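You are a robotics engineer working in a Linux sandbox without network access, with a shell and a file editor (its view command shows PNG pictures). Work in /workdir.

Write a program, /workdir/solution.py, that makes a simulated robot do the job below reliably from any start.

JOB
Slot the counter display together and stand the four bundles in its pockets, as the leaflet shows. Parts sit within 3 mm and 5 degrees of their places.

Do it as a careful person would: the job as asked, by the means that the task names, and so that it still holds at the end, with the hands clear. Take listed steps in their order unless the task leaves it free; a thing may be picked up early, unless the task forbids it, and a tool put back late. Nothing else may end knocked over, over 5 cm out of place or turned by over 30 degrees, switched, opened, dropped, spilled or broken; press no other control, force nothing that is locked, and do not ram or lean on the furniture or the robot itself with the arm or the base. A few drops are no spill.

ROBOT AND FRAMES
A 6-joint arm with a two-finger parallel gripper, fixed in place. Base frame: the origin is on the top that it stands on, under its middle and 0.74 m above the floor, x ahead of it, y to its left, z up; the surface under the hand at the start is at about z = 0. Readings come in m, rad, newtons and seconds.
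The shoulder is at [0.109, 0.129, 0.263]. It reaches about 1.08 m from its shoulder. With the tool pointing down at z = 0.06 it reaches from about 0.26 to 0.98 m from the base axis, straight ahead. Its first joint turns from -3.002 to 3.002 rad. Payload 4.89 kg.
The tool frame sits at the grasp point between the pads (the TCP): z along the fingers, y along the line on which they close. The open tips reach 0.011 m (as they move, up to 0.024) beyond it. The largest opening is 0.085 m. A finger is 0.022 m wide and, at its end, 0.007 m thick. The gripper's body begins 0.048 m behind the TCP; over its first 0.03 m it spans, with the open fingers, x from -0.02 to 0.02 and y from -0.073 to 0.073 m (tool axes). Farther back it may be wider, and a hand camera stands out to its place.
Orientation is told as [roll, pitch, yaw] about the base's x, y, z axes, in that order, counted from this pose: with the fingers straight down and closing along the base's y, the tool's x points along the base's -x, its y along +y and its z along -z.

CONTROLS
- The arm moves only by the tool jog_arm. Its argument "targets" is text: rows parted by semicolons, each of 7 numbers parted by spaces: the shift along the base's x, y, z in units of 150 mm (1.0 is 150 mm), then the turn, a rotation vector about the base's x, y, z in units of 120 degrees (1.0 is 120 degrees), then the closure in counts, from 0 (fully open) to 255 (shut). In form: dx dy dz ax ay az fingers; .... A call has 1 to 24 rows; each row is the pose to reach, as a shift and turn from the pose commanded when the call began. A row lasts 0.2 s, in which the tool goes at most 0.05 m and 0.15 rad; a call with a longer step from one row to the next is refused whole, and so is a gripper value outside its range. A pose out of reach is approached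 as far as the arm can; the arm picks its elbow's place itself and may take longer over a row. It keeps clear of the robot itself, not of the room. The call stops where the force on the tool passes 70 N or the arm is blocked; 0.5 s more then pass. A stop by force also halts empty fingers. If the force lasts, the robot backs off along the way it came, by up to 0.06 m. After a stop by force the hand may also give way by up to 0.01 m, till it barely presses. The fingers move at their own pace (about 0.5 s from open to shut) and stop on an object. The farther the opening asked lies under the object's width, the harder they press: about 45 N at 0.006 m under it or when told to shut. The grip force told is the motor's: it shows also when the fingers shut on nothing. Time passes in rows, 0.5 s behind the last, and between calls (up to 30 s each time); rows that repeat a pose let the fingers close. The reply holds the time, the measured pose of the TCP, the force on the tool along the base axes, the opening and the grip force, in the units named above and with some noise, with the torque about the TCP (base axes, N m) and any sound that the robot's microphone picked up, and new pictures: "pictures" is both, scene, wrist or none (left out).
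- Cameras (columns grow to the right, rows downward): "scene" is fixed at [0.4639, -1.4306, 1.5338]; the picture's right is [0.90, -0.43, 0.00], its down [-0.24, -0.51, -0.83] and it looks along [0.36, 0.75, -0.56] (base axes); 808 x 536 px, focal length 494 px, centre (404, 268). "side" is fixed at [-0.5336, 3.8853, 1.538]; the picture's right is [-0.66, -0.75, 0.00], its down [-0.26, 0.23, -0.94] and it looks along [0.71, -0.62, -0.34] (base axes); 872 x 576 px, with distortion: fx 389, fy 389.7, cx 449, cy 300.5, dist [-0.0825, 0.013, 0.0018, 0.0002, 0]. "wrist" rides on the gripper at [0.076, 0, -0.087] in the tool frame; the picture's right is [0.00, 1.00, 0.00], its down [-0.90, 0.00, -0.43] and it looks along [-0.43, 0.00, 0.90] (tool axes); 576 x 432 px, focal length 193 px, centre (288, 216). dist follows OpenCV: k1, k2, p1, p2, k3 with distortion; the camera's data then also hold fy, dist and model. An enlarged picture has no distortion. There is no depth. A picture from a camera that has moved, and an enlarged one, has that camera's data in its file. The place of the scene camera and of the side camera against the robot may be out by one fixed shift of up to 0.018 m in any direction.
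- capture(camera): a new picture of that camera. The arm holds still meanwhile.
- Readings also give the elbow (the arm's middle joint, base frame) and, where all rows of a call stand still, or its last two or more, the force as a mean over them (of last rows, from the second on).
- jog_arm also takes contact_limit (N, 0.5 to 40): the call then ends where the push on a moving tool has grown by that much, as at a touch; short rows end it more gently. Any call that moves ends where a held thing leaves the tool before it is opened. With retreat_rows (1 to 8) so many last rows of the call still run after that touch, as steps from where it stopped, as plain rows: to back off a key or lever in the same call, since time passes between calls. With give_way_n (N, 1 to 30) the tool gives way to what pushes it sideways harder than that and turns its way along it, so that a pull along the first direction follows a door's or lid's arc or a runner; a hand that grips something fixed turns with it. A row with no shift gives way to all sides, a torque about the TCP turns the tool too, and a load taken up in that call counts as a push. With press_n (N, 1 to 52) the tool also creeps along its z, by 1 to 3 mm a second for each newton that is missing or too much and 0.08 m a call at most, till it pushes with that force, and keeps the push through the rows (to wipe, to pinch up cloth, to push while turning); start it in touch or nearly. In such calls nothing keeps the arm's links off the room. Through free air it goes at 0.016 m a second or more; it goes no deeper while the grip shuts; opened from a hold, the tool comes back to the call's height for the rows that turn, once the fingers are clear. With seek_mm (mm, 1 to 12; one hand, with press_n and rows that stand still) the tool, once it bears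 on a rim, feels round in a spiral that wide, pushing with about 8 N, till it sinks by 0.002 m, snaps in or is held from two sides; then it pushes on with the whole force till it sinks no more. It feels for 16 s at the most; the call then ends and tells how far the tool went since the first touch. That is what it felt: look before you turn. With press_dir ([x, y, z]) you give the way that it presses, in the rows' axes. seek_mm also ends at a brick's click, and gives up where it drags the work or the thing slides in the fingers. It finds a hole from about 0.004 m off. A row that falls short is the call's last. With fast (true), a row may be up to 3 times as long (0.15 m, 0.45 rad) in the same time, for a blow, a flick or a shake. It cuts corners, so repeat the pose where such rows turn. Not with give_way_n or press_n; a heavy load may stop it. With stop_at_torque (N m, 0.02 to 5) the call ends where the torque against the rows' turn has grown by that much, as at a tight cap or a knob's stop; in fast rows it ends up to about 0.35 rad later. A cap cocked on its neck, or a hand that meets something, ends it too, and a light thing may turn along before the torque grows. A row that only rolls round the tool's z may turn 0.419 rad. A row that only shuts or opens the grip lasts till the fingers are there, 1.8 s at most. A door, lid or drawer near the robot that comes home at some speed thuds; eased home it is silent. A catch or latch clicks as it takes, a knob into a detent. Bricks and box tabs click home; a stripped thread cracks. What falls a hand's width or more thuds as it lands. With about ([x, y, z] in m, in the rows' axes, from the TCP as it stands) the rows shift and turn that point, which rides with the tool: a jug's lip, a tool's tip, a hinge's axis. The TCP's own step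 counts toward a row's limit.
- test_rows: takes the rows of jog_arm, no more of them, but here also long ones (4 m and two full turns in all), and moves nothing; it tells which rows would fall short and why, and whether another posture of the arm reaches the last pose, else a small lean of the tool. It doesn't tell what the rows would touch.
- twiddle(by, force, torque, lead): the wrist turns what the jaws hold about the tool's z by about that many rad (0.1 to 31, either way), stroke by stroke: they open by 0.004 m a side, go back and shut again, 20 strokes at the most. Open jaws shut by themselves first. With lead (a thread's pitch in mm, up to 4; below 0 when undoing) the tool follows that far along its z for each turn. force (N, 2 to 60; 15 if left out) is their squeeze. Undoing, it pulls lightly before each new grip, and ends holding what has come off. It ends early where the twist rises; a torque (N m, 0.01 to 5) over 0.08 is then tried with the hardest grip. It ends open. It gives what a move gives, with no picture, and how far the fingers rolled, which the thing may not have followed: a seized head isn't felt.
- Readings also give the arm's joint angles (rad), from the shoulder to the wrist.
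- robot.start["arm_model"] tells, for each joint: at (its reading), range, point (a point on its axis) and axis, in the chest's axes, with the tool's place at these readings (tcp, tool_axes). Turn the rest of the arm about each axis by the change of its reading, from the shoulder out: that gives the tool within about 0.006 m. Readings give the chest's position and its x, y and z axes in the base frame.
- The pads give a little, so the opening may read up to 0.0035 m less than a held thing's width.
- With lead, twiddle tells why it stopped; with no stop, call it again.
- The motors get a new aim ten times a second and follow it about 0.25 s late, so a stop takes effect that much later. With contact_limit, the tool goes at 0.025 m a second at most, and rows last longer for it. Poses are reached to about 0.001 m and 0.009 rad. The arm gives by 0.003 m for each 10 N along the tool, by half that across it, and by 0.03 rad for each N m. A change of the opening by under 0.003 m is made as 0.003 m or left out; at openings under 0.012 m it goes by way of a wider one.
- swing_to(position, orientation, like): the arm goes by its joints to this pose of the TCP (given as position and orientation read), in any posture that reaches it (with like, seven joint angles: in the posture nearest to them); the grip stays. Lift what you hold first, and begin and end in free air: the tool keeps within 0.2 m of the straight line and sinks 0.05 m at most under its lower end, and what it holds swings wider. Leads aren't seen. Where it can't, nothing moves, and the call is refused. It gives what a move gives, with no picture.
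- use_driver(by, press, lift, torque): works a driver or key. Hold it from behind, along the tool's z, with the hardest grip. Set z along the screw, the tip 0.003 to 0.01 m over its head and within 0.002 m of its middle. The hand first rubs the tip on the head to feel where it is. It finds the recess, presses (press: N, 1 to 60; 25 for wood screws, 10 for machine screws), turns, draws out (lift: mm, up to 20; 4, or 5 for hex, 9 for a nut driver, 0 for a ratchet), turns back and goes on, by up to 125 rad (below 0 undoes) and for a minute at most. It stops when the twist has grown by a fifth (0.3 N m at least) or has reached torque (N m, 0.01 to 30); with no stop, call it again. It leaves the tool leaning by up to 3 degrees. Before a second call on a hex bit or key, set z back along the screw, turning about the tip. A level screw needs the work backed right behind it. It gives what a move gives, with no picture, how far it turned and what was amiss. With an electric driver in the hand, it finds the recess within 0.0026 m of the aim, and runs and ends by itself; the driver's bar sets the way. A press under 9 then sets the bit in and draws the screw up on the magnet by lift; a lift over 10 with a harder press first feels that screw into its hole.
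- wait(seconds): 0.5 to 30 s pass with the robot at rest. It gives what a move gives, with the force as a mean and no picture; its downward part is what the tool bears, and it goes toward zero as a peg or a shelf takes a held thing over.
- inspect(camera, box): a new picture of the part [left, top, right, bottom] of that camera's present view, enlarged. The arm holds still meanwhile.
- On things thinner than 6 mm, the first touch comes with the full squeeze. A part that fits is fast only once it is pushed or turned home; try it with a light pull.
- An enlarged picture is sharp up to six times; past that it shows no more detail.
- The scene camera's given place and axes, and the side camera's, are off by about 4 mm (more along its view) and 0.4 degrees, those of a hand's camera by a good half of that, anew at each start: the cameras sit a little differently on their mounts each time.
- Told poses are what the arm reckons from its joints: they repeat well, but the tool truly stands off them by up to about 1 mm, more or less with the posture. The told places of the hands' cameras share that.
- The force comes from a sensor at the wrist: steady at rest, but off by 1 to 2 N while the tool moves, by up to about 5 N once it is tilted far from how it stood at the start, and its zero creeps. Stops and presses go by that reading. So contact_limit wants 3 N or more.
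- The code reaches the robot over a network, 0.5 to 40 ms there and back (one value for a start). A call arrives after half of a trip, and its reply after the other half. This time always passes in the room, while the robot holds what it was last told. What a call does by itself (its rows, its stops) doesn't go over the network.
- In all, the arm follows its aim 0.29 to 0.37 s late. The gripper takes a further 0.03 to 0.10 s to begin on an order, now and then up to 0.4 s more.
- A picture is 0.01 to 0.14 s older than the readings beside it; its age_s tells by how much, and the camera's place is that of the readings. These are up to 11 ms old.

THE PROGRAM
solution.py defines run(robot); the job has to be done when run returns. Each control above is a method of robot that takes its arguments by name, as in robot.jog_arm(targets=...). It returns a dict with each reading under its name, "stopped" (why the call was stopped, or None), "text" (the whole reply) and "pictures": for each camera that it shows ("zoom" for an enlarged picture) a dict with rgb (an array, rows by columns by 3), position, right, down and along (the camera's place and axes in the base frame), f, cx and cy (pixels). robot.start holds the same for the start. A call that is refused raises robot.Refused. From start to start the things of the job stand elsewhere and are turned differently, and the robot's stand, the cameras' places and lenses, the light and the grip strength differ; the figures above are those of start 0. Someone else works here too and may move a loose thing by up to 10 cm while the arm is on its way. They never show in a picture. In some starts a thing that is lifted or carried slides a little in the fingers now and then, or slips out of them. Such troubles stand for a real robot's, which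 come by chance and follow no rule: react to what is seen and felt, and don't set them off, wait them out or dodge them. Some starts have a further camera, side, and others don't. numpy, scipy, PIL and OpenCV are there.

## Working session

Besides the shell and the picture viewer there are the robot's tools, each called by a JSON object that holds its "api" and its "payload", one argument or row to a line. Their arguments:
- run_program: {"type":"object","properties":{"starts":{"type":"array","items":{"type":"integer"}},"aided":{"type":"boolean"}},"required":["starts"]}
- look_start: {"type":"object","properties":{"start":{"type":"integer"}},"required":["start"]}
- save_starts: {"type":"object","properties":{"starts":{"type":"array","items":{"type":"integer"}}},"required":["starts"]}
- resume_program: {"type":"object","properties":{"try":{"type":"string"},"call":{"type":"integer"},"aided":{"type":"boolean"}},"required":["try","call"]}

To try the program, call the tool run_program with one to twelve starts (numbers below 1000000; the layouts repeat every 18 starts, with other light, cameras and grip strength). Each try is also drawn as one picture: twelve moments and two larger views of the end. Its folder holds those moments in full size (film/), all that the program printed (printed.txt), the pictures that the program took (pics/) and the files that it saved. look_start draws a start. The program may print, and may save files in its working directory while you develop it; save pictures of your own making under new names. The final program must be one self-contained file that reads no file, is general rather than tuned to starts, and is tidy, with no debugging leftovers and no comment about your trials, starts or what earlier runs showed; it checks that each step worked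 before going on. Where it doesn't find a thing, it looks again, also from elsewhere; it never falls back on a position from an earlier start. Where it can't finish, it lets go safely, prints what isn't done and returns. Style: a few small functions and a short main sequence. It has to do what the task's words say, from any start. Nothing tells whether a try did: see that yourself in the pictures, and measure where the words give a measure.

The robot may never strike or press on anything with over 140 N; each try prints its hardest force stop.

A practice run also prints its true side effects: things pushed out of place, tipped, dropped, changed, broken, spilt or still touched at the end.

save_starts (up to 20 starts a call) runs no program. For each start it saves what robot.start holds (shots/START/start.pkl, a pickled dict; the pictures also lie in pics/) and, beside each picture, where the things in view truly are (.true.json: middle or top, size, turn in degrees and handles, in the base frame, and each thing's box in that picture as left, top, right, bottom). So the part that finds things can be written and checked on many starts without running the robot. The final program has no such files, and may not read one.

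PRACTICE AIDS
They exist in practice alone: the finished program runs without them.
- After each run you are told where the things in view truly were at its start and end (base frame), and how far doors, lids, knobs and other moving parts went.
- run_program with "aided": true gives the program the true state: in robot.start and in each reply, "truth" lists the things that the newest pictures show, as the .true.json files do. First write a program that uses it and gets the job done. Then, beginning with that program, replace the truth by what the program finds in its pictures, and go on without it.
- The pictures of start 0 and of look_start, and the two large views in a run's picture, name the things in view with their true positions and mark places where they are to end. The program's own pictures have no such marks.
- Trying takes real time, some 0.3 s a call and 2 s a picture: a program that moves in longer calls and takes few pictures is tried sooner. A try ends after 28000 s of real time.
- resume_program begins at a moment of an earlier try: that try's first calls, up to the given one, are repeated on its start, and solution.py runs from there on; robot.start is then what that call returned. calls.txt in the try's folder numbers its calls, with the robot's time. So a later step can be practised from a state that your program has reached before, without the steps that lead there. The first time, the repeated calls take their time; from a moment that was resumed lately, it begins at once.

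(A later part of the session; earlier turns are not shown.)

```bash
cd /workdir && sed -n 1,420p solution.py
```

```text
"""Slot the counter display together and stand the four bundles in its pockets.

The hand camera finds every thing by fitting a model of it to its pictures. Each part is
measured again in the fingers, lined up with the display, lowered by feel and checked.
Lengths are in metres, angles in radians, and poses are 4 x 4 matrices in the base frame.
"""
import itertools
from collections import namedtuple
from dataclasses import dataclass, field

import cv2
import numpy as np
from numpy.linalg import inv, norm
from scipy import ndimage
from scipy.spatial import ConvexHull, KDTree
from scipy.spatial.transform import Rotation


class Trouble(Exception):
    """A step did not work."""


# ---------------------------------------------------------------- poses

def pose(x=0.0, y=0.0, z=0.0, rx=0.0, ry=0.0, rz=0.0):
    """The pose with this position and rotation vector."""
    T = np.eye(4)
    T[:3, :3] = cv2.Rodrigues(np.array([rx, ry, rz], float))[0]
    T[:3, 3] = x, y, z
    return T


def offset(A, B):
    """Position and rotation vector of pose B in the frame of pose A."""
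    T = inv(A) @ B
    return np.r_[T[:3, 3], Rotation.from_matrix(T[:3, :3]).as_rotvec()]


def apply(T, points):
    return np.asarray(points) @ T[:3, :3].T + T[:3, 3]


def raised(T, height):
    return pose(z=height) @ T


def footprint(T):
    """The level pose on the table under a pose."""
    return pose(*T[:2, 3], rz=np.arctan2(T[1, 0], T[0, 0]))


def wrap(angle):
    return (angle + np.pi) % (2 * np.pi) - np.pi


def lattice(*axes):
    """Every combination of the given values, one to a row."""
    return np.stack(np.meshgrid(*axes, indexing="ij"), -1).reshape(-1, len(axes)).astype(float)


def spread(half, count):
    return np.linspace(-half, half, count)


# ---------------------------------------------------------------- models of the things

@dataclass
class Shape:
    """Convex solids, points along the visible edges with their directions, and coloured points."""
    solids: list = field(default_factory=list)
    edges: np.ndarray = field(default_factory=lambda: np.zeros((0, 3)))
    tangents: np.ndarray = field(default_factory=lambda: np.zeros((0, 3)))
    skin: np.ndarray = field(default_factory=lambda: np.zeros((0, 3)))
    colours: np.ndarray = field(default_factory=lambda: np.zeros(0, str))

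    def __add__(self, other):
        return Shape(self.solids + other.solids, np.r_[self.edges, other.edges],
                     np.r_[self.tangents, other.tangents], np.r_[self.skin, other.skin],
                     np.concatenate([self.colours, other.colours]))

    def at(self, T):
        return Shape([planes @ inv(T) for planes in self.solids], apply(T, self.edges),
                     self.tangents @ T[:3, :3].T, apply(T, self.skin), self.colours)


def solid(corners):
    """The convex solid round these corners, kept as its planes."""
    return Shape(solids=[np.unique(ConvexHull(corners).equations.round(7), axis=0)])


def paint(colour, points):
    return Shape(skin=np.array(points), colours=np.full(len(points), colour))


def lines(*chains, pitch=0.004):
    """Visible edges along chains of corners."""
    shape = Shape()
    for chain in chains:
        for a, b in itertools.pairwise(np.array(chain, float)):
            count = max(3, round(norm(b - a) / pitch))
            shape += Shape(edges=np.linspace(a, b, count + 2)[1:-1],
                           tangents=np.tile((b - a) / norm(b - a), (count, 1)))
    return shape


def ring(x, y, z):
    """The closed outline of a level rectangle with half sides x and y."""
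    return [(-x, -y, z), (x, -y, z), (x, y, z), (-x, y, z), (-x, -y, z)]


def block(x, y, height, pitch=0.004):
    """A box with half sides x and y that stands on the origin."""
    posts = [[(a, b, 0), (a, b, height)] for a in (-x, x) for b in (-y, y)]
    return (solid(lattice([-x, x], [-y, y], [0, height]))
            + lines(ring(x, y, 0), ring(x, y, height), *posts, pitch=pitch))


HALF, FACING = 0.002, 0.00005                   # half the thickness of a panel, and its printed facing
FLOOR, DECK = 0.010, 0.028                      # heights of a slot's floor and of the plinth's top
FIN_SLOTS = (-0.061, 0.0, 0.061)                # across the plinth
WALL_SLOTS = (-0.045, -0.011, 0.023, 0.049)     # along a fin, from its low end


def fin_top(x):
    """The height of a fin's sloping edge, at x from its middle."""
    return 0.088 + x / 2


def plinth_shape():
    return (block(0.09, 0.073, DECK).at(pose(y=-0.003)) + lines([(-0.09, -0.07, DECK), (0.09, -0.07, DECK)])
            + paint("blue", lattice([-0.08, -0.04, -0.02, 0.02, 0.04, 0.08], spread(0.06, 5), [DECK]))
            + paint("yellow", lattice(spread(0.08, 15), [-0.073], [DECK])))


def fin_shape():
    shape = solid([(x, y, z) for x in (-0.06, 0.06) for y in (-HALF, HALF) for z in (0, fin_top(x))])
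    ends = [-0.06] + [x + side for x in WALL_SLOTS for side in (-0.0048, 0.0048)] + [0.06]
    for a, b in zip(ends[::2], ends[1::2]):
        shape += lines([(x, y, fin_top(x)) for x, y in ((a, -HALF), (b, -HALF), (b, HALF), (a, HALF), (a, -HALF))])
    for x in (-0.06, 0.06):
        shape += lines([(x, -HALF, fin_top(x)), (x, -HALF, 0.004), (x, HALF, 0.004), (x, HALF, fin_top(x))])
    shape += lines(*[[(-0.06, y, z), (0.06, y, z)] for y in (-HALF, HALF) for z in (0.028, 0.033)], pitch=0.008)
    teeth = (-0.055, -0.028, 0.006, 0.036, 0.057)
    return shape + paint("card", [(x, y, fin_top(x) - drop) for x in teeth
                                  for y, drop in ((0, 0), (-HALF, 0.008), (HALF, 0.008), (-HALF, 0.02), (HALF, 0.02))])


def wall_shape(height, colour):
    ends = lines(*[[(x, -0.0014, z), (x, 0.0014, z)] for x in (-0.085, 0.085) for z in (0, height)], pitch=0.0003)
    return (block(0.085, HALF + FACING, height) + ends + paint("card", lattice(spread(0.08, 17), [0], [height]))
            + paint(colour, lattice(spread(0.0665, 8), [-HALF, HALF], [height - 0.004, height - 0.02, 0.024])))


def bundle_shape(height, colour, band):
    levels = height * np.array([0.1, 0.22, 0.36, 0.94])     # clear of the band and the print
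    return (block(0.025, 0.013, height, 0.003) + lines(*[ring(0.025, 0.013, z) for z in band + spread(0.0112, 2)])
            + paint(colour, lattice(spread(0.02, 5), spread(0.008, 3), [height]))
            + paint(colour, lattice([-0.016, -0.012, 0.012, 0.016], [-0.013, 0.013], levels))
            + paint(colour, lattice([-0.025, 0.025], [-0.007, 0.007], levels)))


def stand_shape(x, y):
    return block(x, y, 0.026) + paint("brown", lattice(spread(x - 0.008, 5), spread(y - 0.008, 6), [0.026]))


SHEET = pose(0, -0.0965, 0.006, rx=np.pi / 3)   # the leaflet's face: origin at the middle of its foot
PLAN = SHEET @ pose(0.1005, 0.0445)             # the middle of its drawing "from above"
PLAN_SCALE = 0.47


def leaflet_shape():
    rows = [[(-0.201, y, 0), (0.201, y, 0)] for y in (0.007, 0.094, 0.182, 0.269)]
    columns = [[(x, y, 0), (x, 0.269, 0)] for x, y in zip(spread(0.201, 5), (0.007, 0.094, 0.007, 0.094, 0.007))]
    outline = np.array(ring(0.21, 0.15, 0)) + (0, 0.15, 0)
    face = (lines(outline, *rows, *columns, pitch=0.015)
            + paint("paper", lattice([-0.19, -0.16, -0.04, -0.01, 0.02, 0.17, 0.19], [0.02, 0.045, 0.07], [0]))
            + paint("paper", lattice([-0.193, -0.108, -0.008, 0.093, 0.193], [0.105, 0.14, 0.19], [0])))
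    plan = lines(ring(0.0423, 0.0343, 0)) + paint("navy", lattice([-0.036, -0.02, -0.01, 0.01, 0.02, 0.036],
                                                                  [-0.026, 0.018, 0.03], [0]))
    body = solid(np.r_[apply(SHEET, outline), lattice([-0.21, 0.21], [-0.0965, 0.0965], [0])])
    return body + face.at(SHEET) + plan.at(PLAN)


FINS = ("first fin", "second fin", "third fin")
WALLS = {"low wall": (0.050, "red"), "middle wall": (0.068, "teal"),
         "high wall": (0.086, "orange"), "header card": (0.110, "navy")}
BOOKMARKS = {"purple bookmarks": (0.115, "purple", 0.0693), "green bookmarks": (0.115, "green", 0.0693)}
TAGS = {"pink tags": (0.080, "pink", 0.0446), "yellow tags": (0.080, "yellow", 0.0446)}
BUNDLES = BOOKMARKS | TAGS
SLOTS = {name: lines(ring(0.0025, 0.0605, DECK)).at(pose(x)) for name, x in zip(FINS, FIN_SLOTS)}
SHAPES = {"plinth": plinth_shape(), "leaflet": leaflet_shape(),
          "fin stand": stand_shape(0.065, 0.07), "wall stand": stand_shape(0.095, 0.1),
          **{name: fin_shape() for name in FINS},
          **{name: wall_shape(*kind) for name, kind in WALLS.items()},
          **{name: bundle_shape(*kind) for name, kind in BUNDLES.items()}}


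def finger_reach(opening):
    """How far the finger tips stand beyond the TCP."""
    return np.sqrt(0.0575 ** 2 - (opening / 2 - 0.0057) ** 2) - 0.033


def hand_corners(opening):
    """The corners of the convex pieces of the gripper, in the tool frame."""
    y, tip = opening / 2, finger_reach(opening)
    pad = [(y, tip), (y + 0.007, tip), (y + 0.007, tip - 0.0375), (y, tip - 0.0375)]
    finger = [(y + 0.007, tip - 0.005), (y + 0.015, tip - 0.01), (y + 0.015, tip - 0.0375), (y + 0.007, tip - 0.0375)]
    knuckle = [(y + 0.001, tip - 0.0375), (y + 0.009, tip - 0.028), (y + 0.032, tip - 0.047),
               (y + 0.032, tip - 0.056), (0.068, -0.07), (0.068, -0.09), (0.03, -0.09)]
    link = [(y + 0.002, tip - 0.04), (y + 0.014, tip - 0.04), (0.03, -0.075), (0.005, -0.075)]
    pieces = [np.array([(x, side * a, b) for x in (-width, width) for a, b in outline])
              for outline, width in ((pad, 0.011), (finger, 0.011), (knuckle, 0.014), (link, 0.0185))
              for side in (-1, 1)]
    return pieces + [lattice([-0.03, 0.03], [-0.04, 0.04], [-0.07, -0.085]),
                     lattice([-0.038, 0.038], [-0.045, 0.045], [-0.085, -0.2])]


# The corners of the camera housings on either side of the gripper, and of the force sensor behind them.
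CAMERAS = np.vstack([lattice([-x, x], [-0.025, 0.025], [z])
                     for x, z in ((0.096, -0.076), (0.106, -0.1), (0.08, -0.16))])
SENSOR = lattice([-0.055, 0.055], [-0.055, 0.055], [-0.145, -0.2])


def hidden(eye, points, solids, skin=0.0003):
    """Which points a solid covers, seen from the eye."""
    covered = np.zeros(len(points), bool)
    for planes in solids:
        a = planes[:, :3] @ eye + planes[:, 3] + skin
        b = points @ planes[:, :3].T + planes[:, 3] + skin
        cut = a / np.where(a == b, -1e-12, a - b)
        covered |= np.where(b < a, cut, 0).max(1, initial=0) < np.where(b < a, 1, cut).min(1, initial=1)
    return covered


def distance(points, solids):
    """A lower bound of each point's distance to the nearest solid; negative inside."""
    return np.min([(points @ planes[:, :3].T + planes[:, 3]).max(1) for planes in solids]
                  + [np.ones(len(points))], axis=0)


# ---------------------------------------------------------------- seeing

# Shades as log(red / green), log(blue / green) and log(green), less those of the table's wood.
PALETTE = {
    "wood": [(0, 0, 0), (0, 0, -0.35), (-0.02, 0.04, 0.15), (0.02, -0.08, -0.1)],
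    "blue": [(-0.38, 0.58, -0.42), (-0.28, 0.48, -0.2), (-0.55, 0.7, -0.6)],
    "purple": [(0.12, 0.5, -0.68), (0.03, 0.63, -0.1), (-0.02, 0.52, 0.1)],
    "green": [(-0.33, -0.27, -0.4), (-0.54, -0.15, 0.2), (-0.33, 0.0, 0.25)],
    "pink": [(0.2, 0.2, -0.35), (0.04, 0.36, 0.17), (0.12, 0.28, -0.1)],
    "yellow": [(0.03, -0.48, -0.2), (-0.09, -0.29, 0.3), (-0.14, -0.1, 0.35), (0.05, -0.8, -0.3)],
    "card": [(-0.08, 0.14, -0.15), (-0.07, 0.12, -0.45), (-0.07, 0.1, 0.2)],
    "paper": [(-0.13, 0.24, 0.2), (-0.13, 0.24, -0.05)],
    "navy": [(-0.25, 0.45, -0.9), (-0.4, 0.65, -1.2)],
    "orange": [(0.34, -0.48, -0.8), (0.4, -0.9, -0.6)],
    "red": [(0.67, 0.1, -1.4), (0.9, 0.15, -1.3)],
    "teal": [(-0.7, 0.18, -0.82), (-1.2, 0.2, -0.7)],
    "brown": [(0.06, 0.1, -0.45), (0.06, 0.1, -0.85), (0.22, -0.1, -0.9)],
    "grey": [(-0.14, 0.3, -0.85), (-0.1, 0.2, -1.7)],
    "other": [(-0.32, 0.14, -0.15), (0.6, 0.05, -0.7)],
}
ALIKE = {"card": ("card", "paper"), "paper": ("card", "paper"), "navy": ("navy", "grey", "blue"),
         "blue": ("blue", "navy")}


def shades(rgb):
    r, g, b = np.log(cv2.GaussianBlur(rgb.astype(np.float32), (0, 0), 0.8) + 4).transpose(2, 0, 1)
    return np.dstack([r - g, b - g, g])


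def wood_shade(pictures):
    """The shade of the table: the commonest among the bright, warm pixels."""
    pixels = np.concatenate([shades(rgb)[::4, ::4].reshape(-1, 3) for rgb in pictures])
    pixels = pixels[pixels[:, 2] > np.percentile(pixels[:, 2], 90) - 0.6]
    wood = np.median(pixels[pixels[:, 1] - pixels[:, 0] < np.percentile(pixels[:, 1] - pixels[:, 0], 30)], axis=0)
    for _ in range(5):
        wood = np.median(pixels[norm(pixels[:, :2] - wood[:2], axis=1) < 0.09], axis=0)
    return wood


class View:
    """One picture of the hand camera, with where it was taken from."""

    def __init__(self, picture, mount, wood, hand):
        self.rgb, self.f = picture["rgb"], picture["f"]
        self.centre = np.array([picture["cx"], picture["cy"]]) - 0.5
        self.size = np.array(self.rgb.shape[1::-1])
        self.camera = camera_pose(picture) @ mount
        self.wood, self.hand = wood, hand
        self.cache = {}

    def pixels(self, points, camera=None):
        local = apply(inv(self.camera if camera is None else camera), points)
        return self.centre + self.f * local[..., :2] / np.maximum(local[..., 2:], 0.005)

    def scale(self, point):
        """Pixels to the metre at a point."""
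        return self.f / max(apply(inv(self.camera), point)[2], 0.05)

    def sees(self, points, solids=()):
        """Which points lie in the picture, well clear of whatever might cover them."""
        uv = self.pixels(points)
        seen = ((uv > 4) & (uv < self.size - 5)).all(1)
        seen[seen] = ~hidden(self.camera[:3, 3], points[seen], self.hand, -0.002)
        for eye in apply(self.camera, [(-0.005, 0, 0), (0.005, 0, 0)]):
            seen[seen] = ~hidden(eye, points[seen], solids)
        return seen

    def normals(self, points, tangents):
        along = self.pixels(points + 0.0005 * tangents) - self.pixels(points)
        return along[..., ::-1] * (1, -1) / np.maximum(norm(along, axis=-1, keepdims=True), 1e-9)

    def layer(self, name, blur=0.0):
        """Where the picture has a colour or, for "edges", its edge directions as doubled angles.

        A blurred layer is kept at a smaller size.
        """
        blur = 0 if blur < 0.7 else 2 ** (round(2 * np.log2(blur)) / 2)
        if blur and (name, blur) not in self.cache:
            shrink = max(blur / 2, 1)
            small = cv2.resize(self.layer(name), (self.size / shrink).astype(int), interpolation=cv2.INTER_AREA)
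            self.cache[name, blur] = cv2.GaussianBlur(small, (0, 0), blur / shrink)
        elif (name, blur) not in self.cache:
            self.cache[name, blur] = self.compute(name)
        return self.cache[name, blur]

    def compute(self, name):
        if name == "tones":
            red, green, blue = cv2.GaussianBlur(self.rgb.astype(np.float32), (0, 0), 0.9).transpose(2, 0, 1)
            return np.dstack([(red + green + blue) / 3, red - green, (red + green) / 2 - blue])
        if name == "edges":
            dy, dx = np.gradient(self.layer("tones"), axis=(0, 1))
            xx, xy, yy = (dx * dx).sum(2), (dx * dy).sum(2), (dy * dy).sum(2)
            return np.dstack([xx - yy, 2 * xy]) / (xx + yy + 6 + 5 * np.median(xx + yy))[..., None]
        if name == "labels":
            shade = shades(self.rgb) - self.wood
            table = (norm(shade[..., :2], axis=2) < 0.07) & (shade[..., 2] > -0.7)
            if table.mean() > 0.1:
                shade -= np.median(shade[table], axis=0)
            shade = (shade * (1, 1, 0.3)).astype(np.float32)
            gaps = [np.min([tint @ tint / 2 - shade @ tint for tint in np.float32(np.array(tints) * (1, 1, 0.3))], 0)
                    for tints in PALETTE.values()]
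            return np.argmin(gaps, axis=0).astype(np.uint8)
        wanted = [list(PALETTE).index(colour) for colour in ALIKE.get(name, (name,))]
        return np.isin(self.layer("labels"), wanted).astype(np.float32)

    def read(self, name, uv, blur=0.0):
        """The values of a layer at rows of pixels."""
        layer = self.layer(name, blur)
        uv = np.float32((uv + 0.5) * (layer.shape[1::-1] / self.size) - 0.5)
        return cv2.remap(layer, uv, None, cv2.INTER_LINEAR, borderMode=cv2.BORDER_REPLICATE)

    def edge_gaps(self, uv, normals, reach):
        """The way along each normal to the likeliest edge within reach (pixels), and how clear it is."""
        steps = np.arange(-np.ceil(reach) - 2, np.ceil(reach) + 3)
        across = uv[:, None] + steps[:, None] * normals[:, None]
        along = normals[:, None, ::-1] * (1, -1)
        profile = np.mean([self.read("tones", across + k * along) for k in (-3, -1.5, 0, 1.5, 3)], axis=0)
        slope = norm(profile[:, 2:] - profile[:, :-2], axis=2) / 2
        left, middle, right = slope[:, :-2], slope[:, 1:-1], slope[:, 2:]
        gaps = steps[2:-2] + (right - left) / np.maximum(2 * (2 * middle - left - right), 1e-6)
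        clear = (middle >= left) * (middle > right) * middle ** 2 / (middle ** 2 + 4)
        best = np.argmax(clear * np.sqrt(middle) * np.exp(-2 * (steps[2:-2] / reach) ** 2), axis=1)
        rows = np.arange(len(uv))
        return np.clip(gaps[rows, best], -reach - 1, reach + 1), clear[rows, best]


def camera_pose(picture):
    axes = np.column_stack([picture["right"], picture["down"], picture["along"]])
    return pose(*picture["position"], *Rotation.from_matrix(axes).as_rotvec())


def match(views, shape, T, trials, blur, solids=()):
    """How well the shape's edges and colours agree with the pictures at each small offset from T."""
    trials = np.atleast_2d(trials)
    turns = T[:3, :3] @ Rotation.from_rotvec(trials[:, 3:]).as_matrix()
    turns, shifts = turns.transpose(0, 2, 1), apply(T, trials[:, :3])[:, None]
    placed = shape.at(T)
    solids = placed.solids + list(solids)
    total, count = np.zeros((2, len(trials))), np.full((2, 1), 1e-6)
    stride = 1 + len(shape.edges) // 400
    for view in views:
        size = min(blur * view.scale(placed.edges.mean(0)), 24)
        seen = stride * np.flatnonzero(view.sees(placed.edges[::stride], solids))
        if len(seen):
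            points = shape.edges[seen] @ turns + shifts
            nx, ny = view.normals(placed.edges[seen], placed.tangents[seen]).T
            agreement = (view.read("edges", view.pixels(points), size) * np.c_[nx * nx - ny * ny, 2 * nx * ny]).sum(2)
            total[0] += np.tanh(agreement * max(1.5, size * 0.8)).sum(1)
            count[0] += len(seen)
        seen = view.sees(placed.skin, solids)
        for colour in set(shape.colours[seen]):
            points = shape.skin[seen & (shape.colours == colour)] @ turns + shifts
            total[1] += view.read(colour, view.pixels(points), size).sum(1)
        count[1] += seen.sum()
    enough = 0.08 * min(len(views), 2) ** 2 * np.array([[len(shape.edges) / stride], [len(shape.skin)]])
    return total / np.maximum(count, enough)


def search(views, shape, T, span, blur, solids=(), levels=3):
    """Search ever finer grids of offsets up to span; gives the best score and pose."""
    for level in range(levels):
        trials = lattice(*[spread(half / 2.5 ** level, 7) if half else [0] for half in span])
        edges, colours = match(views, shape, T, trials, blur / 2.5 ** level, solids)
        scores = (2 * edges + colours) / 3
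        T = T @ pose(*trials[scores.argmax()])
    return scores.max(), T


def fit(views, shape, T, slack, solids=(), reach=0.002, mount_slack=(0,) * 6):
    """Fit the shape's edges to a fraction of a pixel.

    slack tells how far each part of the pose may be out, mount_slack the same for the camera on
    its mount. Gives the pose, the correction of the mount and the share of edges found in place.
    """
    slack = np.r_[slack, mount_slack]
    free = np.flatnonzero(slack)
    state, share = np.zeros(12), 0.0
    placed = shape.at(T)
    sights = [(view, view.sees(placed.edges, placed.solids + list(solids))) for view in views]
    sights = [(view, seen) for view, seen in sights if seen.any()]
```

```bash
cd /workdir && sed -n 420,930p solution.py
```

```text
    sights = [(view, seen) for view, seen in sights if seen.any()]

    def project(view, seen, s):
        return view.pixels(apply(T @ pose(*s[:6]), shape.edges[seen]), view.camera @ pose(*s[6:]))

    for width in np.geomspace(reach, 0.0006, 7) if sights else ():
        slopes, gaps, clear, limits = [], [], [], []
        for view, seen in sights:
            uv, normals = project(view, seen, state), view.normals(placed.edges[seen], placed.tangents[seen])
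            limit = max(width * view.scale(placed.edges[seen].mean(0)), 2.5)
            gap, clarity = view.edge_gaps(uv, normals, limit)
            slopes.append(np.array([((project(view, seen, state + step) - uv) * normals).sum(1)
                                    for step in np.diag(slack)[free] / 1000]).T * 1000)
            gaps, clear, limits = np.r_[gaps, gap], np.r_[clear, clarity], np.r_[limits, np.full(len(gap), limit)]
        slopes, step = np.vstack(slopes), np.zeros(len(free))
        for _ in range(4):
            weighted = slopes.T * clear / (1 + (3 * (gaps - slopes @ step) / limits) ** 2) ** 2
            step = np.linalg.solve(weighted @ slopes + np.eye(len(free)), weighted @ gaps - state[free] / slack[free])
        state[free] += step * slack[free]
        share = np.mean((abs(gaps - slopes @ step) < 0.6 * limits) & (clear > 0.3))
    return T @ pose(*state[:6]), pose(*state[6:]), share


def best_fit(views, shape, T, starts, slack, solids):
    """Fit from these offsets, the likeliest first; a far one has to explain more edges than a near one."""
    def shown(T):
        placed = shape.at(T)
        return 1 + sum(view.sees(placed.edges, placed.solids + solids).sum() for view in views)

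    costs = norm(starts * (5, 5, 1.5, 0.25, 0.25, 0.25), axis=1)
    best, expected = (-1.0, T, 0.0), 0.95 * shown(T)
    for k in np.argsort(costs):
        if best[0] > 0.96 - costs[k]:
            break
        found, _, share = fit(views, shape, T @ pose(*starts[k]), slack, solids, 0.0015)
        share *= min(shown(found) / expected, 1)
        best = max(best, (share - costs[k], found, share), key=lambda option: option[0])
    return best[1:]


ON_TABLE = (0.01, 0.01, 0, 0, 0, 0.1)
ANYHOW = (0.004, 0.004, 0.004, 0.05, 0.05, 0.05)


def likely_spots(views, shape, colours, solids, last, count=5):
    """Places on the table over which all pictures show a patch of these colours of the shape's size."""
    cell = 0.008
    axis = np.arange(-1.2, 1.2, cell)
    radius = norm(shape.edges[:, :2], axis=1).max()
    heights = np.percentile(shape.skin[np.isin(shape.colours, colours), 2], [10, 50, 90])
    votes, looks = np.zeros((2, len(axis), len(axis)))
    for view, height in itertools.product(views, heights):
        points = lattice(axis, axis, [height]).reshape(len(axis), len(axis), 3)
        uv = view.pixels(points)
        seen = ((uv > 0) & (uv < view.size)).all(2)
        coloured = seen * sum(view.read(colour, uv, 1.5) for colour in colours)
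        seen[coloured > 0.05] = view.sees(points[coloured > 0.05], solids)
        votes += seen * coloured
        looks += seen
    votes = (votes / (looks + 1)) ** (2 if radius < 0.05 else 1)
    blobs = ndimage.gaussian_filter(votes, 0.35 * radius / cell) - ndimage.gaussian_filter(votes, radius / cell)
    if last is not None:
        blobs *= np.hypot(axis[:, None] - last[0], axis - last[1]) < 0.35
    peaks = np.argwhere((blobs == ndimage.maximum_filter(blobs, int(radius / cell) + 2)) & (blobs > 0.3 * blobs.max()))
    return axis[peaks[np.argsort(-blobs[tuple(peaks.T)])[:count]]]


def bare_table(views, points, solids=()):
    """The share of these points that the pictures show as table top."""
    values = [view.read("wood", view.pixels(points)[None])[0][view.sees(points, solids)] for view in views]
    return np.concatenate(values + [[0.0]]).mean()


def circle(x, y, radius):
    angles = np.radians(np.arange(0, 360, 15))
    return np.c_[x + radius * np.cos(angles), y + radius * np.sin(angles), 0 * angles]


def detect(views, shape, colours, solids, last):
    """The best score and pose of a shape that stands on the table: anywhere, or round where it was last."""
    radius = norm(shape.edges[:, :2], axis=1).max()
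    span = 0.012 + 0.3 * radius
    found = [(0.0, np.eye(4))]
    for x, y in likely_spots(views, shape, colours, solids, last):
        if last is None and bare_table(views, circle(x, y, radius + 0.02), solids) < 0.2:
            continue
        rough = [search(views, shape, pose(x, y, rz=yaw), (span, span, 0, 0, 0, 0), span / 6, solids, 1)
                 for yaw in np.radians(np.arange(0, 360, 12))]
        for _, T in sorted(rough, key=lambda result: -result[0])[:4]:
            score, T = search(views, shape, T, (span / 2, span / 2, 0, 0, 0, 0.2), span / 9, solids)
            if distance(apply(T, [shape.edges.mean(0)]), solids)[0] > 0.004:
                found.append((score, T))
    return max(found, key=lambda result: result[0])


# ---------------------------------------------------------------- the arm

DOWN = pose(ry=np.pi)       # the tool's axes with the fingers straight down
WIDE = 0.085                # the largest opening
MAX_TURN = 1.85             # of the first joint, short of the robot's own body
MAX_TWIST = 2.85            # of the last joint, with a margin
MAX_LEAN = 1.1              # of the tool, from straight down
MIN_RADIUS = 0.22           # of the wrist, from the first joint's axis
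LINK_RADII = np.repeat([0.052, 0.042], [20, 27])    # at the points along the upper arm, and at those beyond

Posture = namedtuple("Posture", "spare turn twist links")


class Arm:
    """Moves the tool, works the fingers and takes pictures."""

    def __init__(self, robot):
        self.robot, self.readings = robot, robot.start
        self.opening = WIDE
        self.hold = 0.0     # the width of what the fingers hold
        self.lens = robot.start["pictures"]["wrist"]
        self.bracket = inv(self.tool) @ camera_pose(self.lens)
        self.mount = np.eye(4)
        self.wood = wood_shade([self.lens["rgb"]])
        model = robot.start["arm_model"]
        point, axis, tcp = np.array(model["point"]), np.array(model["axis"]), np.array(model["tcp"])
        self.root = point[0] + robot.start["chest position"]
        self.upper, self.fore = (norm(np.cross(point[b] - point[a], axis[1])) for a, b in ((1, 3), (3, 4)))
        self.aside = (point[5] - point[0]) @ axis[1]
        self.neck, self.hand = abs((tcp - point[5]) @ axis[5:7].T)

    @property
    def tool(self):
        turn = Rotation.from_euler("xyz", self.readings["orientation"]).as_rotvec()
        return pose(*self.readings["position"], *turn) @ DOWN

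    def posture(self, T):
        """For a tool pose: the reach to spare, the first and the last joint's angle and points along the links."""
        centre = T[:3, 3] - self.hand * T[:3, 2] - self.root
        turn = np.arctan2(centre[1], centre[0]) - np.arcsin(min(self.aside / norm(centre[:2]), 1))
        left = np.array([-np.sin(turn), np.cos(turn), 0])
        ahead = np.cross(T[:3, 2], left) / norm(np.cross(T[:3, 2], left))
        wrist = centre - self.neck * ahead - self.aside * left
        span = norm(wrist)
        along = min((span ** 2 + self.upper ** 2 - self.fore ** 2) / (2 * span), self.upper)
        elbow = (along * wrist + np.sqrt(self.upper ** 2 - along ** 2) * np.cross(wrist, left)) / span
        links = np.r_[np.linspace(0, elbow, 20) + self.aside * left, np.linspace(elbow, wrist, 20),
                      np.linspace(wrist - 0.025 * left, wrist + self.aside * left, 4),
                      [centre - (self.neck + 0.03) * ahead, centre, centre - 0.03 * T[:3, 2]]]
        twist = np.arctan2(T[:3, 1] @ ahead, -T[:3, 0] @ ahead)
        return Posture(self.upper + self.fore - 0.012 - span, turn, twist, links + self.root)

    def reaches(self, T):
        if T[2, 2] > -np.cos(MAX_LEAN):
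            return False
        spare, turn, twist, links = self.posture(T)
        radius = norm((links[-1] - self.root)[:2])
        return spare >= 0 and abs(turn) < MAX_TURN and abs(twist) < MAX_TWIST and radius > MIN_RADIUS

    def drawn_in(self, T):
        """The pose, moved toward the robot as far as its reach demands."""
        inward = (self.root - T[:3, 3])[:2]
        for _ in range(100):
            if self.posture(T).spare >= 0:
                break
            T = pose(*0.004 * inward / norm(inward)) @ T
        return T

    def line(self, A, B, step=0.035):
        """Poses from A to B, a row apart, turning the way that the last joint can."""
        yaw = np.arctan2(np.cross(A[:3, 1], B[:3, 1])[2], A[:2, 1] @ B[:2, 1])
        (ax, ay), (bx, by) = A[:2, 3] - self.root[:2], B[:2, 3] - self.root[:2]
        due = wrap(np.arctan2(by, bx) - np.arctan2(ay, ax)) - (self.posture(B).twist - self.posture(A).twist)
        yaw = due + wrap(yaw - due)
        lean = offset(pose(rz=yaw) @ A, B)[3:]
        count = int(max(norm(B[:3, 3] - A[:3, 3]) / step, (abs(yaw) + norm(lean)) / 0.14)) + 1
        path = []
        for share in np.linspace(0, 1, count + 1)[1:]:
            T = pose(rz=share * yaw) @ A @ pose(0, 0, 0, *share * lean)
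            T[:3, 3] = A[:3, 3] + share * (B[:3, 3] - A[:3, 3])
            path.append(T)
        return path

    def jog(self, path, **options):
        """Go through the poses; tells whether nothing stopped the arm."""
        for first in range(0, len(path), 24):
            origin, poses = path[first - 1] if first else self.tool, path[first:first + 24]
            rows = [np.r_[(T[:3, 3] - origin[:3, 3]) / 0.15,
                          Rotation.from_matrix(T[:3, :3] @ origin[:3, :3].T).as_rotvec(degrees=True) / 120]
                    for T in poses]
            closure = round(255 * (1 - self.opening / WIDE))
            text = "; ".join(" ".join(f"{value:.6f}" for value in row) + f" {closure}" for row in rows)
            try:
                self.note(self.robot.jog_arm(targets=text, **options))
            except self.robot.Refused as refusal:
                raise Trouble(f"a move was refused ({refusal})") from refusal
            short = norm(offset(self.tool, poses[-1]) * (1, 1, 1, 0.1, 0.1, 0.1)) > 0.004
            if self.readings["stopped"] or (short and "out of reach" in self.readings["text"]):
                return False
        return True

    def note(self, readings):
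        """Take in new readings and make sure that what was held still is."""
        self.readings = readings
        if self.hold and not self.grips(self.hold):
            self.hold = 0.0
            raise Trouble("the part slipped out of the fingers")

    def grips(self, width):
        return max(width - 0.0045, 0.001) < self.readings["opening"] < width + 0.003

    def move(self, T, step=0.035, **options):
        return self.jog(self.line(self.tool, T, step), **options)

    def rise(self, height, step=0.02, **options):
        return self.jog([self.drawn_in(T) if height > 0.03 else T
                         for T in self.line(self.tool, raised(self.tool, height), step)], **options)

    def fingers(self, opening):
        """Drive the fingers to an opening."""
        if opening != self.opening:
            self.opening, self.hold = opening, 0.0
            self.jog([self.tool] * 3)

    def rest(self):
        self.note(self.robot.wait(seconds=0.5))

    def view(self, box):
        """An enlarged picture of this part of the hand camera's field."""
        picture = self.robot.inspect(camera="wrist", box=[int(side) for side in box])["pictures"]["zoom"]
        hand = [solid(apply(self.tool, piece)).solids[0] for piece in hand_corners(self.readings["opening"])]
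        return View(picture, self.mount, self.wood, hand)

    def look(self, points, strips=1):
        """Pictures that together frame these points, as far as the gripper leaves the field free."""
        wide = View(self.lens, self.mount, self.wood, [])
        uv = wide.pixels(points, self.tool @ self.bracket @ self.mount)
        limit, least = wide.size * (1, 0.8), wide.size / 12
        low, high = np.clip([uv.min(0) - 8, uv.max(0) + 8], 0, limit)
        half = np.maximum((high - low) / (2, 2 * strips), least)
        middles = [np.clip(low + (high - low) * (0.5, (k + 0.5) / strips), half, limit - half) for k in range(strips)]
        return [self.view([*(middle - half), *(middle + half)]) for middle in middles]


# ---------------------------------------------------------------- what stands where

TELLTALES = {"leaflet": ["paper"], "plinth": ["blue"], "wall stand": ["brown", "red", "teal", "orange"],
             "fin stand": ["brown", "card"], **{name: [colour] for name, (_, colour, _) in BUNDLES.items()}}


class Scene:
    """The things on the table: each has a pose on the table or on whatever carries it."""

    def __init__(self, arm):
        self.arm = arm
        self.places = {name: ("fin stand", pose(0, y, FLOOR)) for name, y in zip(FINS, spread(0.045, 3))}
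        self.places |= {name: ("wall stand", pose(0, y, FLOOR)) for name, y in zip(WALLS, spread(0.075, 4))}
        self.overview = []      # wide pictures of the table
        self.upset = False      # whether something has fallen
        self.sought = None      # the thing that was missed and has not been measured from near since

    def pose(self, name):
        if name in ("table", "hand", "unknown"):
            return self.arm.tool if name == "hand" else np.eye(4)
        carrier, T = self.places[name]
        return self.pose(carrier) @ T

    def carrier(self, name):
        return self.places[name][0] if name in self.places else None

    def set(self, name, T, carrier="table"):
        self.places[name] = carrier, inv(self.pose(carrier)) @ T

    def lose(self, name):
        """Keep only where a part was last seen."""
        self.places[name] = "unknown", self.pose(name)

    def shape(self, name, without=None):
        """A thing with all that it carries, in its own frame."""
        return sum((self.shape(part, without).at(T) for part, (carrier, T) in self.places.items()
                    if carrier == name and part != without), SHAPES.get(name, Shape()))

    def model(self, name):
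        """The shape by which a thing is measured. Parts on the plinth may lean, so they only count as cover."""
        if name != "plinth":
            return self.shape(name)
        empty = [slot for fin, slot in SLOTS.items() if self.carrier(fin) != name]
        return sum(empty, SHAPES[name] + Shape(self.shape(name).solids))

    def solids(self, without=None):
        """All that stands on the table or hangs in the fingers."""
        return self.shape("table", without).solids + self.shape("hand", without).at(self.arm.tool).solids

    def look(self, name, strips=1):
        return self.arm.look(self.shape(name).at(self.pose(name)).edges, strips)

    def clearance(self, path, opening, without=None, load=None):
        """The least gap that the arm, the hand and its load keep from the things along a path."""
        things = self.shape("table", without)
        pieces = hand_corners(opening) + [CAMERAS, SENSOR]
        hand = sum(map(solid, pieces), load or Shape())
        corners = np.vstack(pieces + [hand.edges[::3]])
        gaps, tree = [1.0], KDTree(things.edges)
        for T in path:
            links = self.arm.posture(T).links
            near = apply(inv(T), things.edges[norm(things.edges - T[:3, 3], axis=1) < 0.22])
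            gaps += [distance(near, hand.solids).min(initial=1), distance(apply(T, corners), things.solids).min(),
                     apply(T, corners)[:, 2].min() + 0.002,
                     min(np.minimum(tree.query(links)[0], links[:, 2] - 0.015) - LINK_RADII)]
        return min(gaps)


def travel(scene, goal):
    """Take the tool to a pose, passing above everything on the way."""
    arm, start = scene.arm, scene.arm.tool
    lowest = 0.19 if norm(goal[:2, 3] - start[:2, 3]) > 0.03 else 0.0
    for height in np.arange(max(start[2, 3], goal[2, 3], lowest), 0.65, 0.02):
        up, over = (raised(T, height - T[2, 3]) for T in (start, goal))
        across = [arm.drawn_in(T) for T in arm.line(up, over)]
        if scene.clearance([up] + across, arm.readings["opening"], load=scene.shape("hand")) > 0.018:
            break
    ends = [[arm.drawn_in(T) for T in arm.line(A, B, 0.025)] for A, B in ((start, up), (over, goal))]
    if not arm.jog(ends[0] + across + ends[1]):
        raise Trouble("the arm was stopped on its way")
    arm.rest()


def bearing_of(scene, T):
    """The direction in which a pose lies from the arm's first joint."""
    x, y = T[:2, 3] - scene.arm.root[:2]
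    return np.arctan2(y, x)


def survey(scene, bearing, stations):
    """Add wide pictures to the overview, from high stations given by their turn from a bearing and their radius."""
    arm = scene.arm
    height, width = arm.lens["rgb"].shape[:2]
    for turn, radius in stations:
        angle = np.clip(np.clip(bearing, -1.1, 1.1) + turn, -1.45, 1.45)
        travel(scene, pose(*arm.root[:2], rz=angle) @ pose(radius, 0, 0.5, ry=-0.12) @ DOWN)
        view = arm.view([0.2 * width, 0, 0.8 * width, 0.6 * height])
        view.hand += scene.shape("hand").at(arm.tool).solids
        scene.overview.append(view)
    arm.wood = wood_shade([view.rgb for view in scene.overview])


def lying(name, pitch=0.0, roll=0.0):
    """The pose of a bundle that has fallen over, with its middle over the origin and its lowest corner on the table."""
    T = pose(rx=np.pi / 2 - pitch) @ pose(z=-BUNDLES[name][0] / 2, rz=roll)
    return raised(T, -apply(T, SHAPES[name].edges)[:, 2].min())


def upturned(name):
    return pose(z=BUNDLES[name][0], rx=np.pi)


def measure(scene, name, views, T, reach):
    """Fit a thing that stands on the table or has fallen anyhow; gives its pose and the share of its edges found."""
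    T, slack = (footprint(T), ON_TABLE) if T[2, 2] > 0.99 and T[2, 3] < 0.006 else (T, ANYHOW)
    T, _, share = fit(views, scene.model(name), T, slack, scene.solids(name), reach)
    return T, share


def sightings(scene, name):
    """Scores and poses at which a thing may show in the overview, best first.

    After a fall a bundle may stand, lie or lean, on the table or on top of something else.
    """
    def seen(rest):
        score, T = detect(scene.overview, scene.shape(name).at(rest), TELLTALES[name], scene.solids(name), last)
        return score, T @ rest

    last = scene.pose(name)[:2, 3] if scene.sought == name else None
    if name not in BUNDLES or not scene.upset:
        return [seen(np.eye(4))]
    slants = np.r_[lattice(spread(1.2, 9), [0, np.pi / 2]), lattice([0], spread(1.2, 4))]
    rests = [np.eye(4), upturned(name)] + [lying(name, *slant) for slant in slants]
    rough = [seen(raised(rest, level)) for rest in rests for level in np.arange(0, 0.14, 0.026)]
    found = [search(scene.overview, SHAPES[name], T, (0.009,) * 3 + (0,) * 3, 0.002, scene.solids(name), 2)
             for score, T in rough if score > 0.3]
    return sorted(found, key=lambda result: -result[0])


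def identify(scene, name):
    """Find a thing in the overview; tells whether it shows there."""
    for view in scene.overview:
        view.wood, view.cache = scene.arm.wood, {}
    best = 0.0
    for score, T in sightings(scene, name)[:10]:
        T, share = measure(scene, name, scene.overview, T, 0.004)
        if score > 0.52 and share > 0.6 and score + share > best:
            best = score + share
            scene.set(name, T)
    return best > 0


def find(scene, names, bearing):
    """Find these things, looking from ever more stations round a bearing until all are found."""
    rounds = [[(0.3, 0.58), (0.0, 0.66), (-0.3, 0.58)], [(-0.6, 0.42), (0.0, 0.36), (0.6, 0.42)],
              [(0.8, 0.62), (0.4, 0.7), (-0.4, 0.7), (-0.8, 0.62)], [(turn, 0.52) for turn in (-1.7, -1.2, 1.2, 1.7)]]
    for stations in rounds:
        survey(scene, bearing, stations)
        names = [name for name in names if not identify(scene, name)]
        if not names:
            return
    raise Trouble("not found: " + ", ".join(names))


def look_for(scene, name):
    """Find a thing anew, beginning round where it was last seen."""
    scene.overview, scene.sought = [], name
    find(scene, [name], bearing_of(scene, scene.pose(name)))


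def find_fallen(scene, name):
    """Find a bundle that has fallen, and any other that it has knocked over."""
    scene.upset = True
    look_for(scene, name)
    for other in BUNDLES:
        if other != name and scene.carrier(other) == "table":
            if measure(scene, other, scene.overview, scene.pose(other), 0.004)[1] < 0.7:
                identify(scene, other)


def confirm(scene, name, views):
    """Measure a thing on the table from near and tell whether it is where it was; if not, find it again."""
    def seen(T):
        rest = inv(footprint(T)) @ T
        span = 0.009, 0.009, 0, 0, 0, 0.12
        score, T = search(views, shape.at(rest), footprint(T), span, 0.0015, scene.solids(name))
        T, share = measure(scene, name, views, T @ rest, 0.002)
        return score + share, T

    before, shape = scene.pose(name), scene.model(name)
    ways_up = [before, before @ upturned(name)] if name in BUNDLES and scene.upset else [before]
    quality, T = max(map(seen, ways_up), key=lambda result: result[0])
    shift = norm(apply(T, shape.edges) - apply(before, shape.edges), axis=1).mean()
    least, leeway = (1.4, np.inf) if name in BUNDLES else (1.0, 0.007) if scene.sought == name else (1.3, 0.003)
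    if quality < least or shift > leeway:
        look_for(scene, name)
        return False
    scene.set(name, T)
    scene.sought = None
    return shift < 0.007


def correct_mount(scene, views, correction):
    scene.arm.mount = scene.arm.mount @ correction
    for view in views + scene.overview:
        view.camera = view.camera @ correction


def calibrate(scene):
    """Work out how the camera sits on the hand from views of the plinth from all sides."""
    arm, shape = scene.arm, scene.model("plinth")
    for _ in range(3):
        T, others, views = scene.pose("plinth"), scene.solids("plinth"), []
        stations = [T @ pose(rz=k * np.pi / 2 + 0.2) @ pose(0.01, 0, 0.17) @ DOWN for k in range(4)]
        stations = sorted(filter(arm.reaches, stations), key=lambda station: arm.posture(station).twist)
        if not stations:
            raise Trouble("the plinth is out of reach")
        for station in stations + [raised(stations[-1], 0.15)]:
            travel(scene, station)
            views += scene.look("plinth")
        places = [search([view], shape, T, (0.024, 0.024, 0.009, 0, 0, 0), 0.004, others)[1][:3, 3] for view in views]
        terms = np.vstack([np.c_[np.eye(3, 2), -view.camera[:3, :3]] for view in views])
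        (x, y, *shift), misfit = np.linalg.lstsq(terms, np.ravel(places), rcond=None)[:2]
        if misfit.sum() < 0.01 ** 2:
            T[:2, 3] = x, y
            correct_mount(scene, views, pose(*shift))
            T, correction, share = fit(views, shape, T, ON_TABLE, others, 0.002, (0.003,) * 3 + (0.005,) * 3)
            if share > 0.85:
                correct_mount(scene, views, correction)
                return scene.set("plinth", T)
        scene.overview = []
        find(scene, ["plinth"], bearing_of(scene, T))
    raise Trouble("the hand camera could not be calibrated")


def explore(scene):
    """Find the leaflet and the plinth, calibrate the camera on the plinth, then find the other things."""
    bearing = bearing_of(scene, scene.arm.tool)
    survey(scene, bearing, [(-0.3, 0.4), (0.3, 0.4)])
    find(scene, ["leaflet", "plinth"], bearing)
    calibrate(scene)
    bearing = bearing_of(scene, scene.pose("plinth"))
    survey(scene, bearing, [(-0.5, 0.62)])
    find(scene, list(TELLTALES), bearing)


def read_leaflet(scene):
    """Each part's pose on the plinth, in the leaflet's order; its plan gives the bundles' pockets."""
    goals = {name: pose(x, 0, FLOOR, rz=np.pi / 2) for name, x in zip(FINS, FIN_SLOTS)}
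    goals |= {name: pose(0, y, DECK) for name, y in reversed(list(zip(WALLS, WALL_SLOTS[:3])))}
    plan = scene.pose("leaflet") @ PLAN
    for names, y in ((list(BOOKMARKS), 0.006), (list(TAGS), -0.028)):
        def shown(name, x):
            patch = apply(plan, PLAN_SCALE * lattice(x + spread(0.016, 5), y + 0.003 + spread(0.006, 3), [0]))
            return sum(view.read(BUNDLES[name][1], view.pixels(patch)[None])[0] @ view.sees(patch)
                       for view in scene.overview)
        x = max((0.0305, -0.0305), key=lambda x: shown(names[0], x) + shown(names[1], -x))
        goals |= {names[0]: pose(x, y, DECK), names[1]: pose(-x, y, DECK)}
    return goals | {"header card": pose(0, WALL_SLOTS[3], 0.08)}


# ---------------------------------------------------------------- choosing a grip

@dataclass
class Grip:
    tool: np.ndarray    # the tool's pose in the part's frame
    width: float
    cost: float = 0.0
    roll: float = 0.0   # how far askew the fingers come to the part; shutting them sets it square

    @property
    def onset(self):
```

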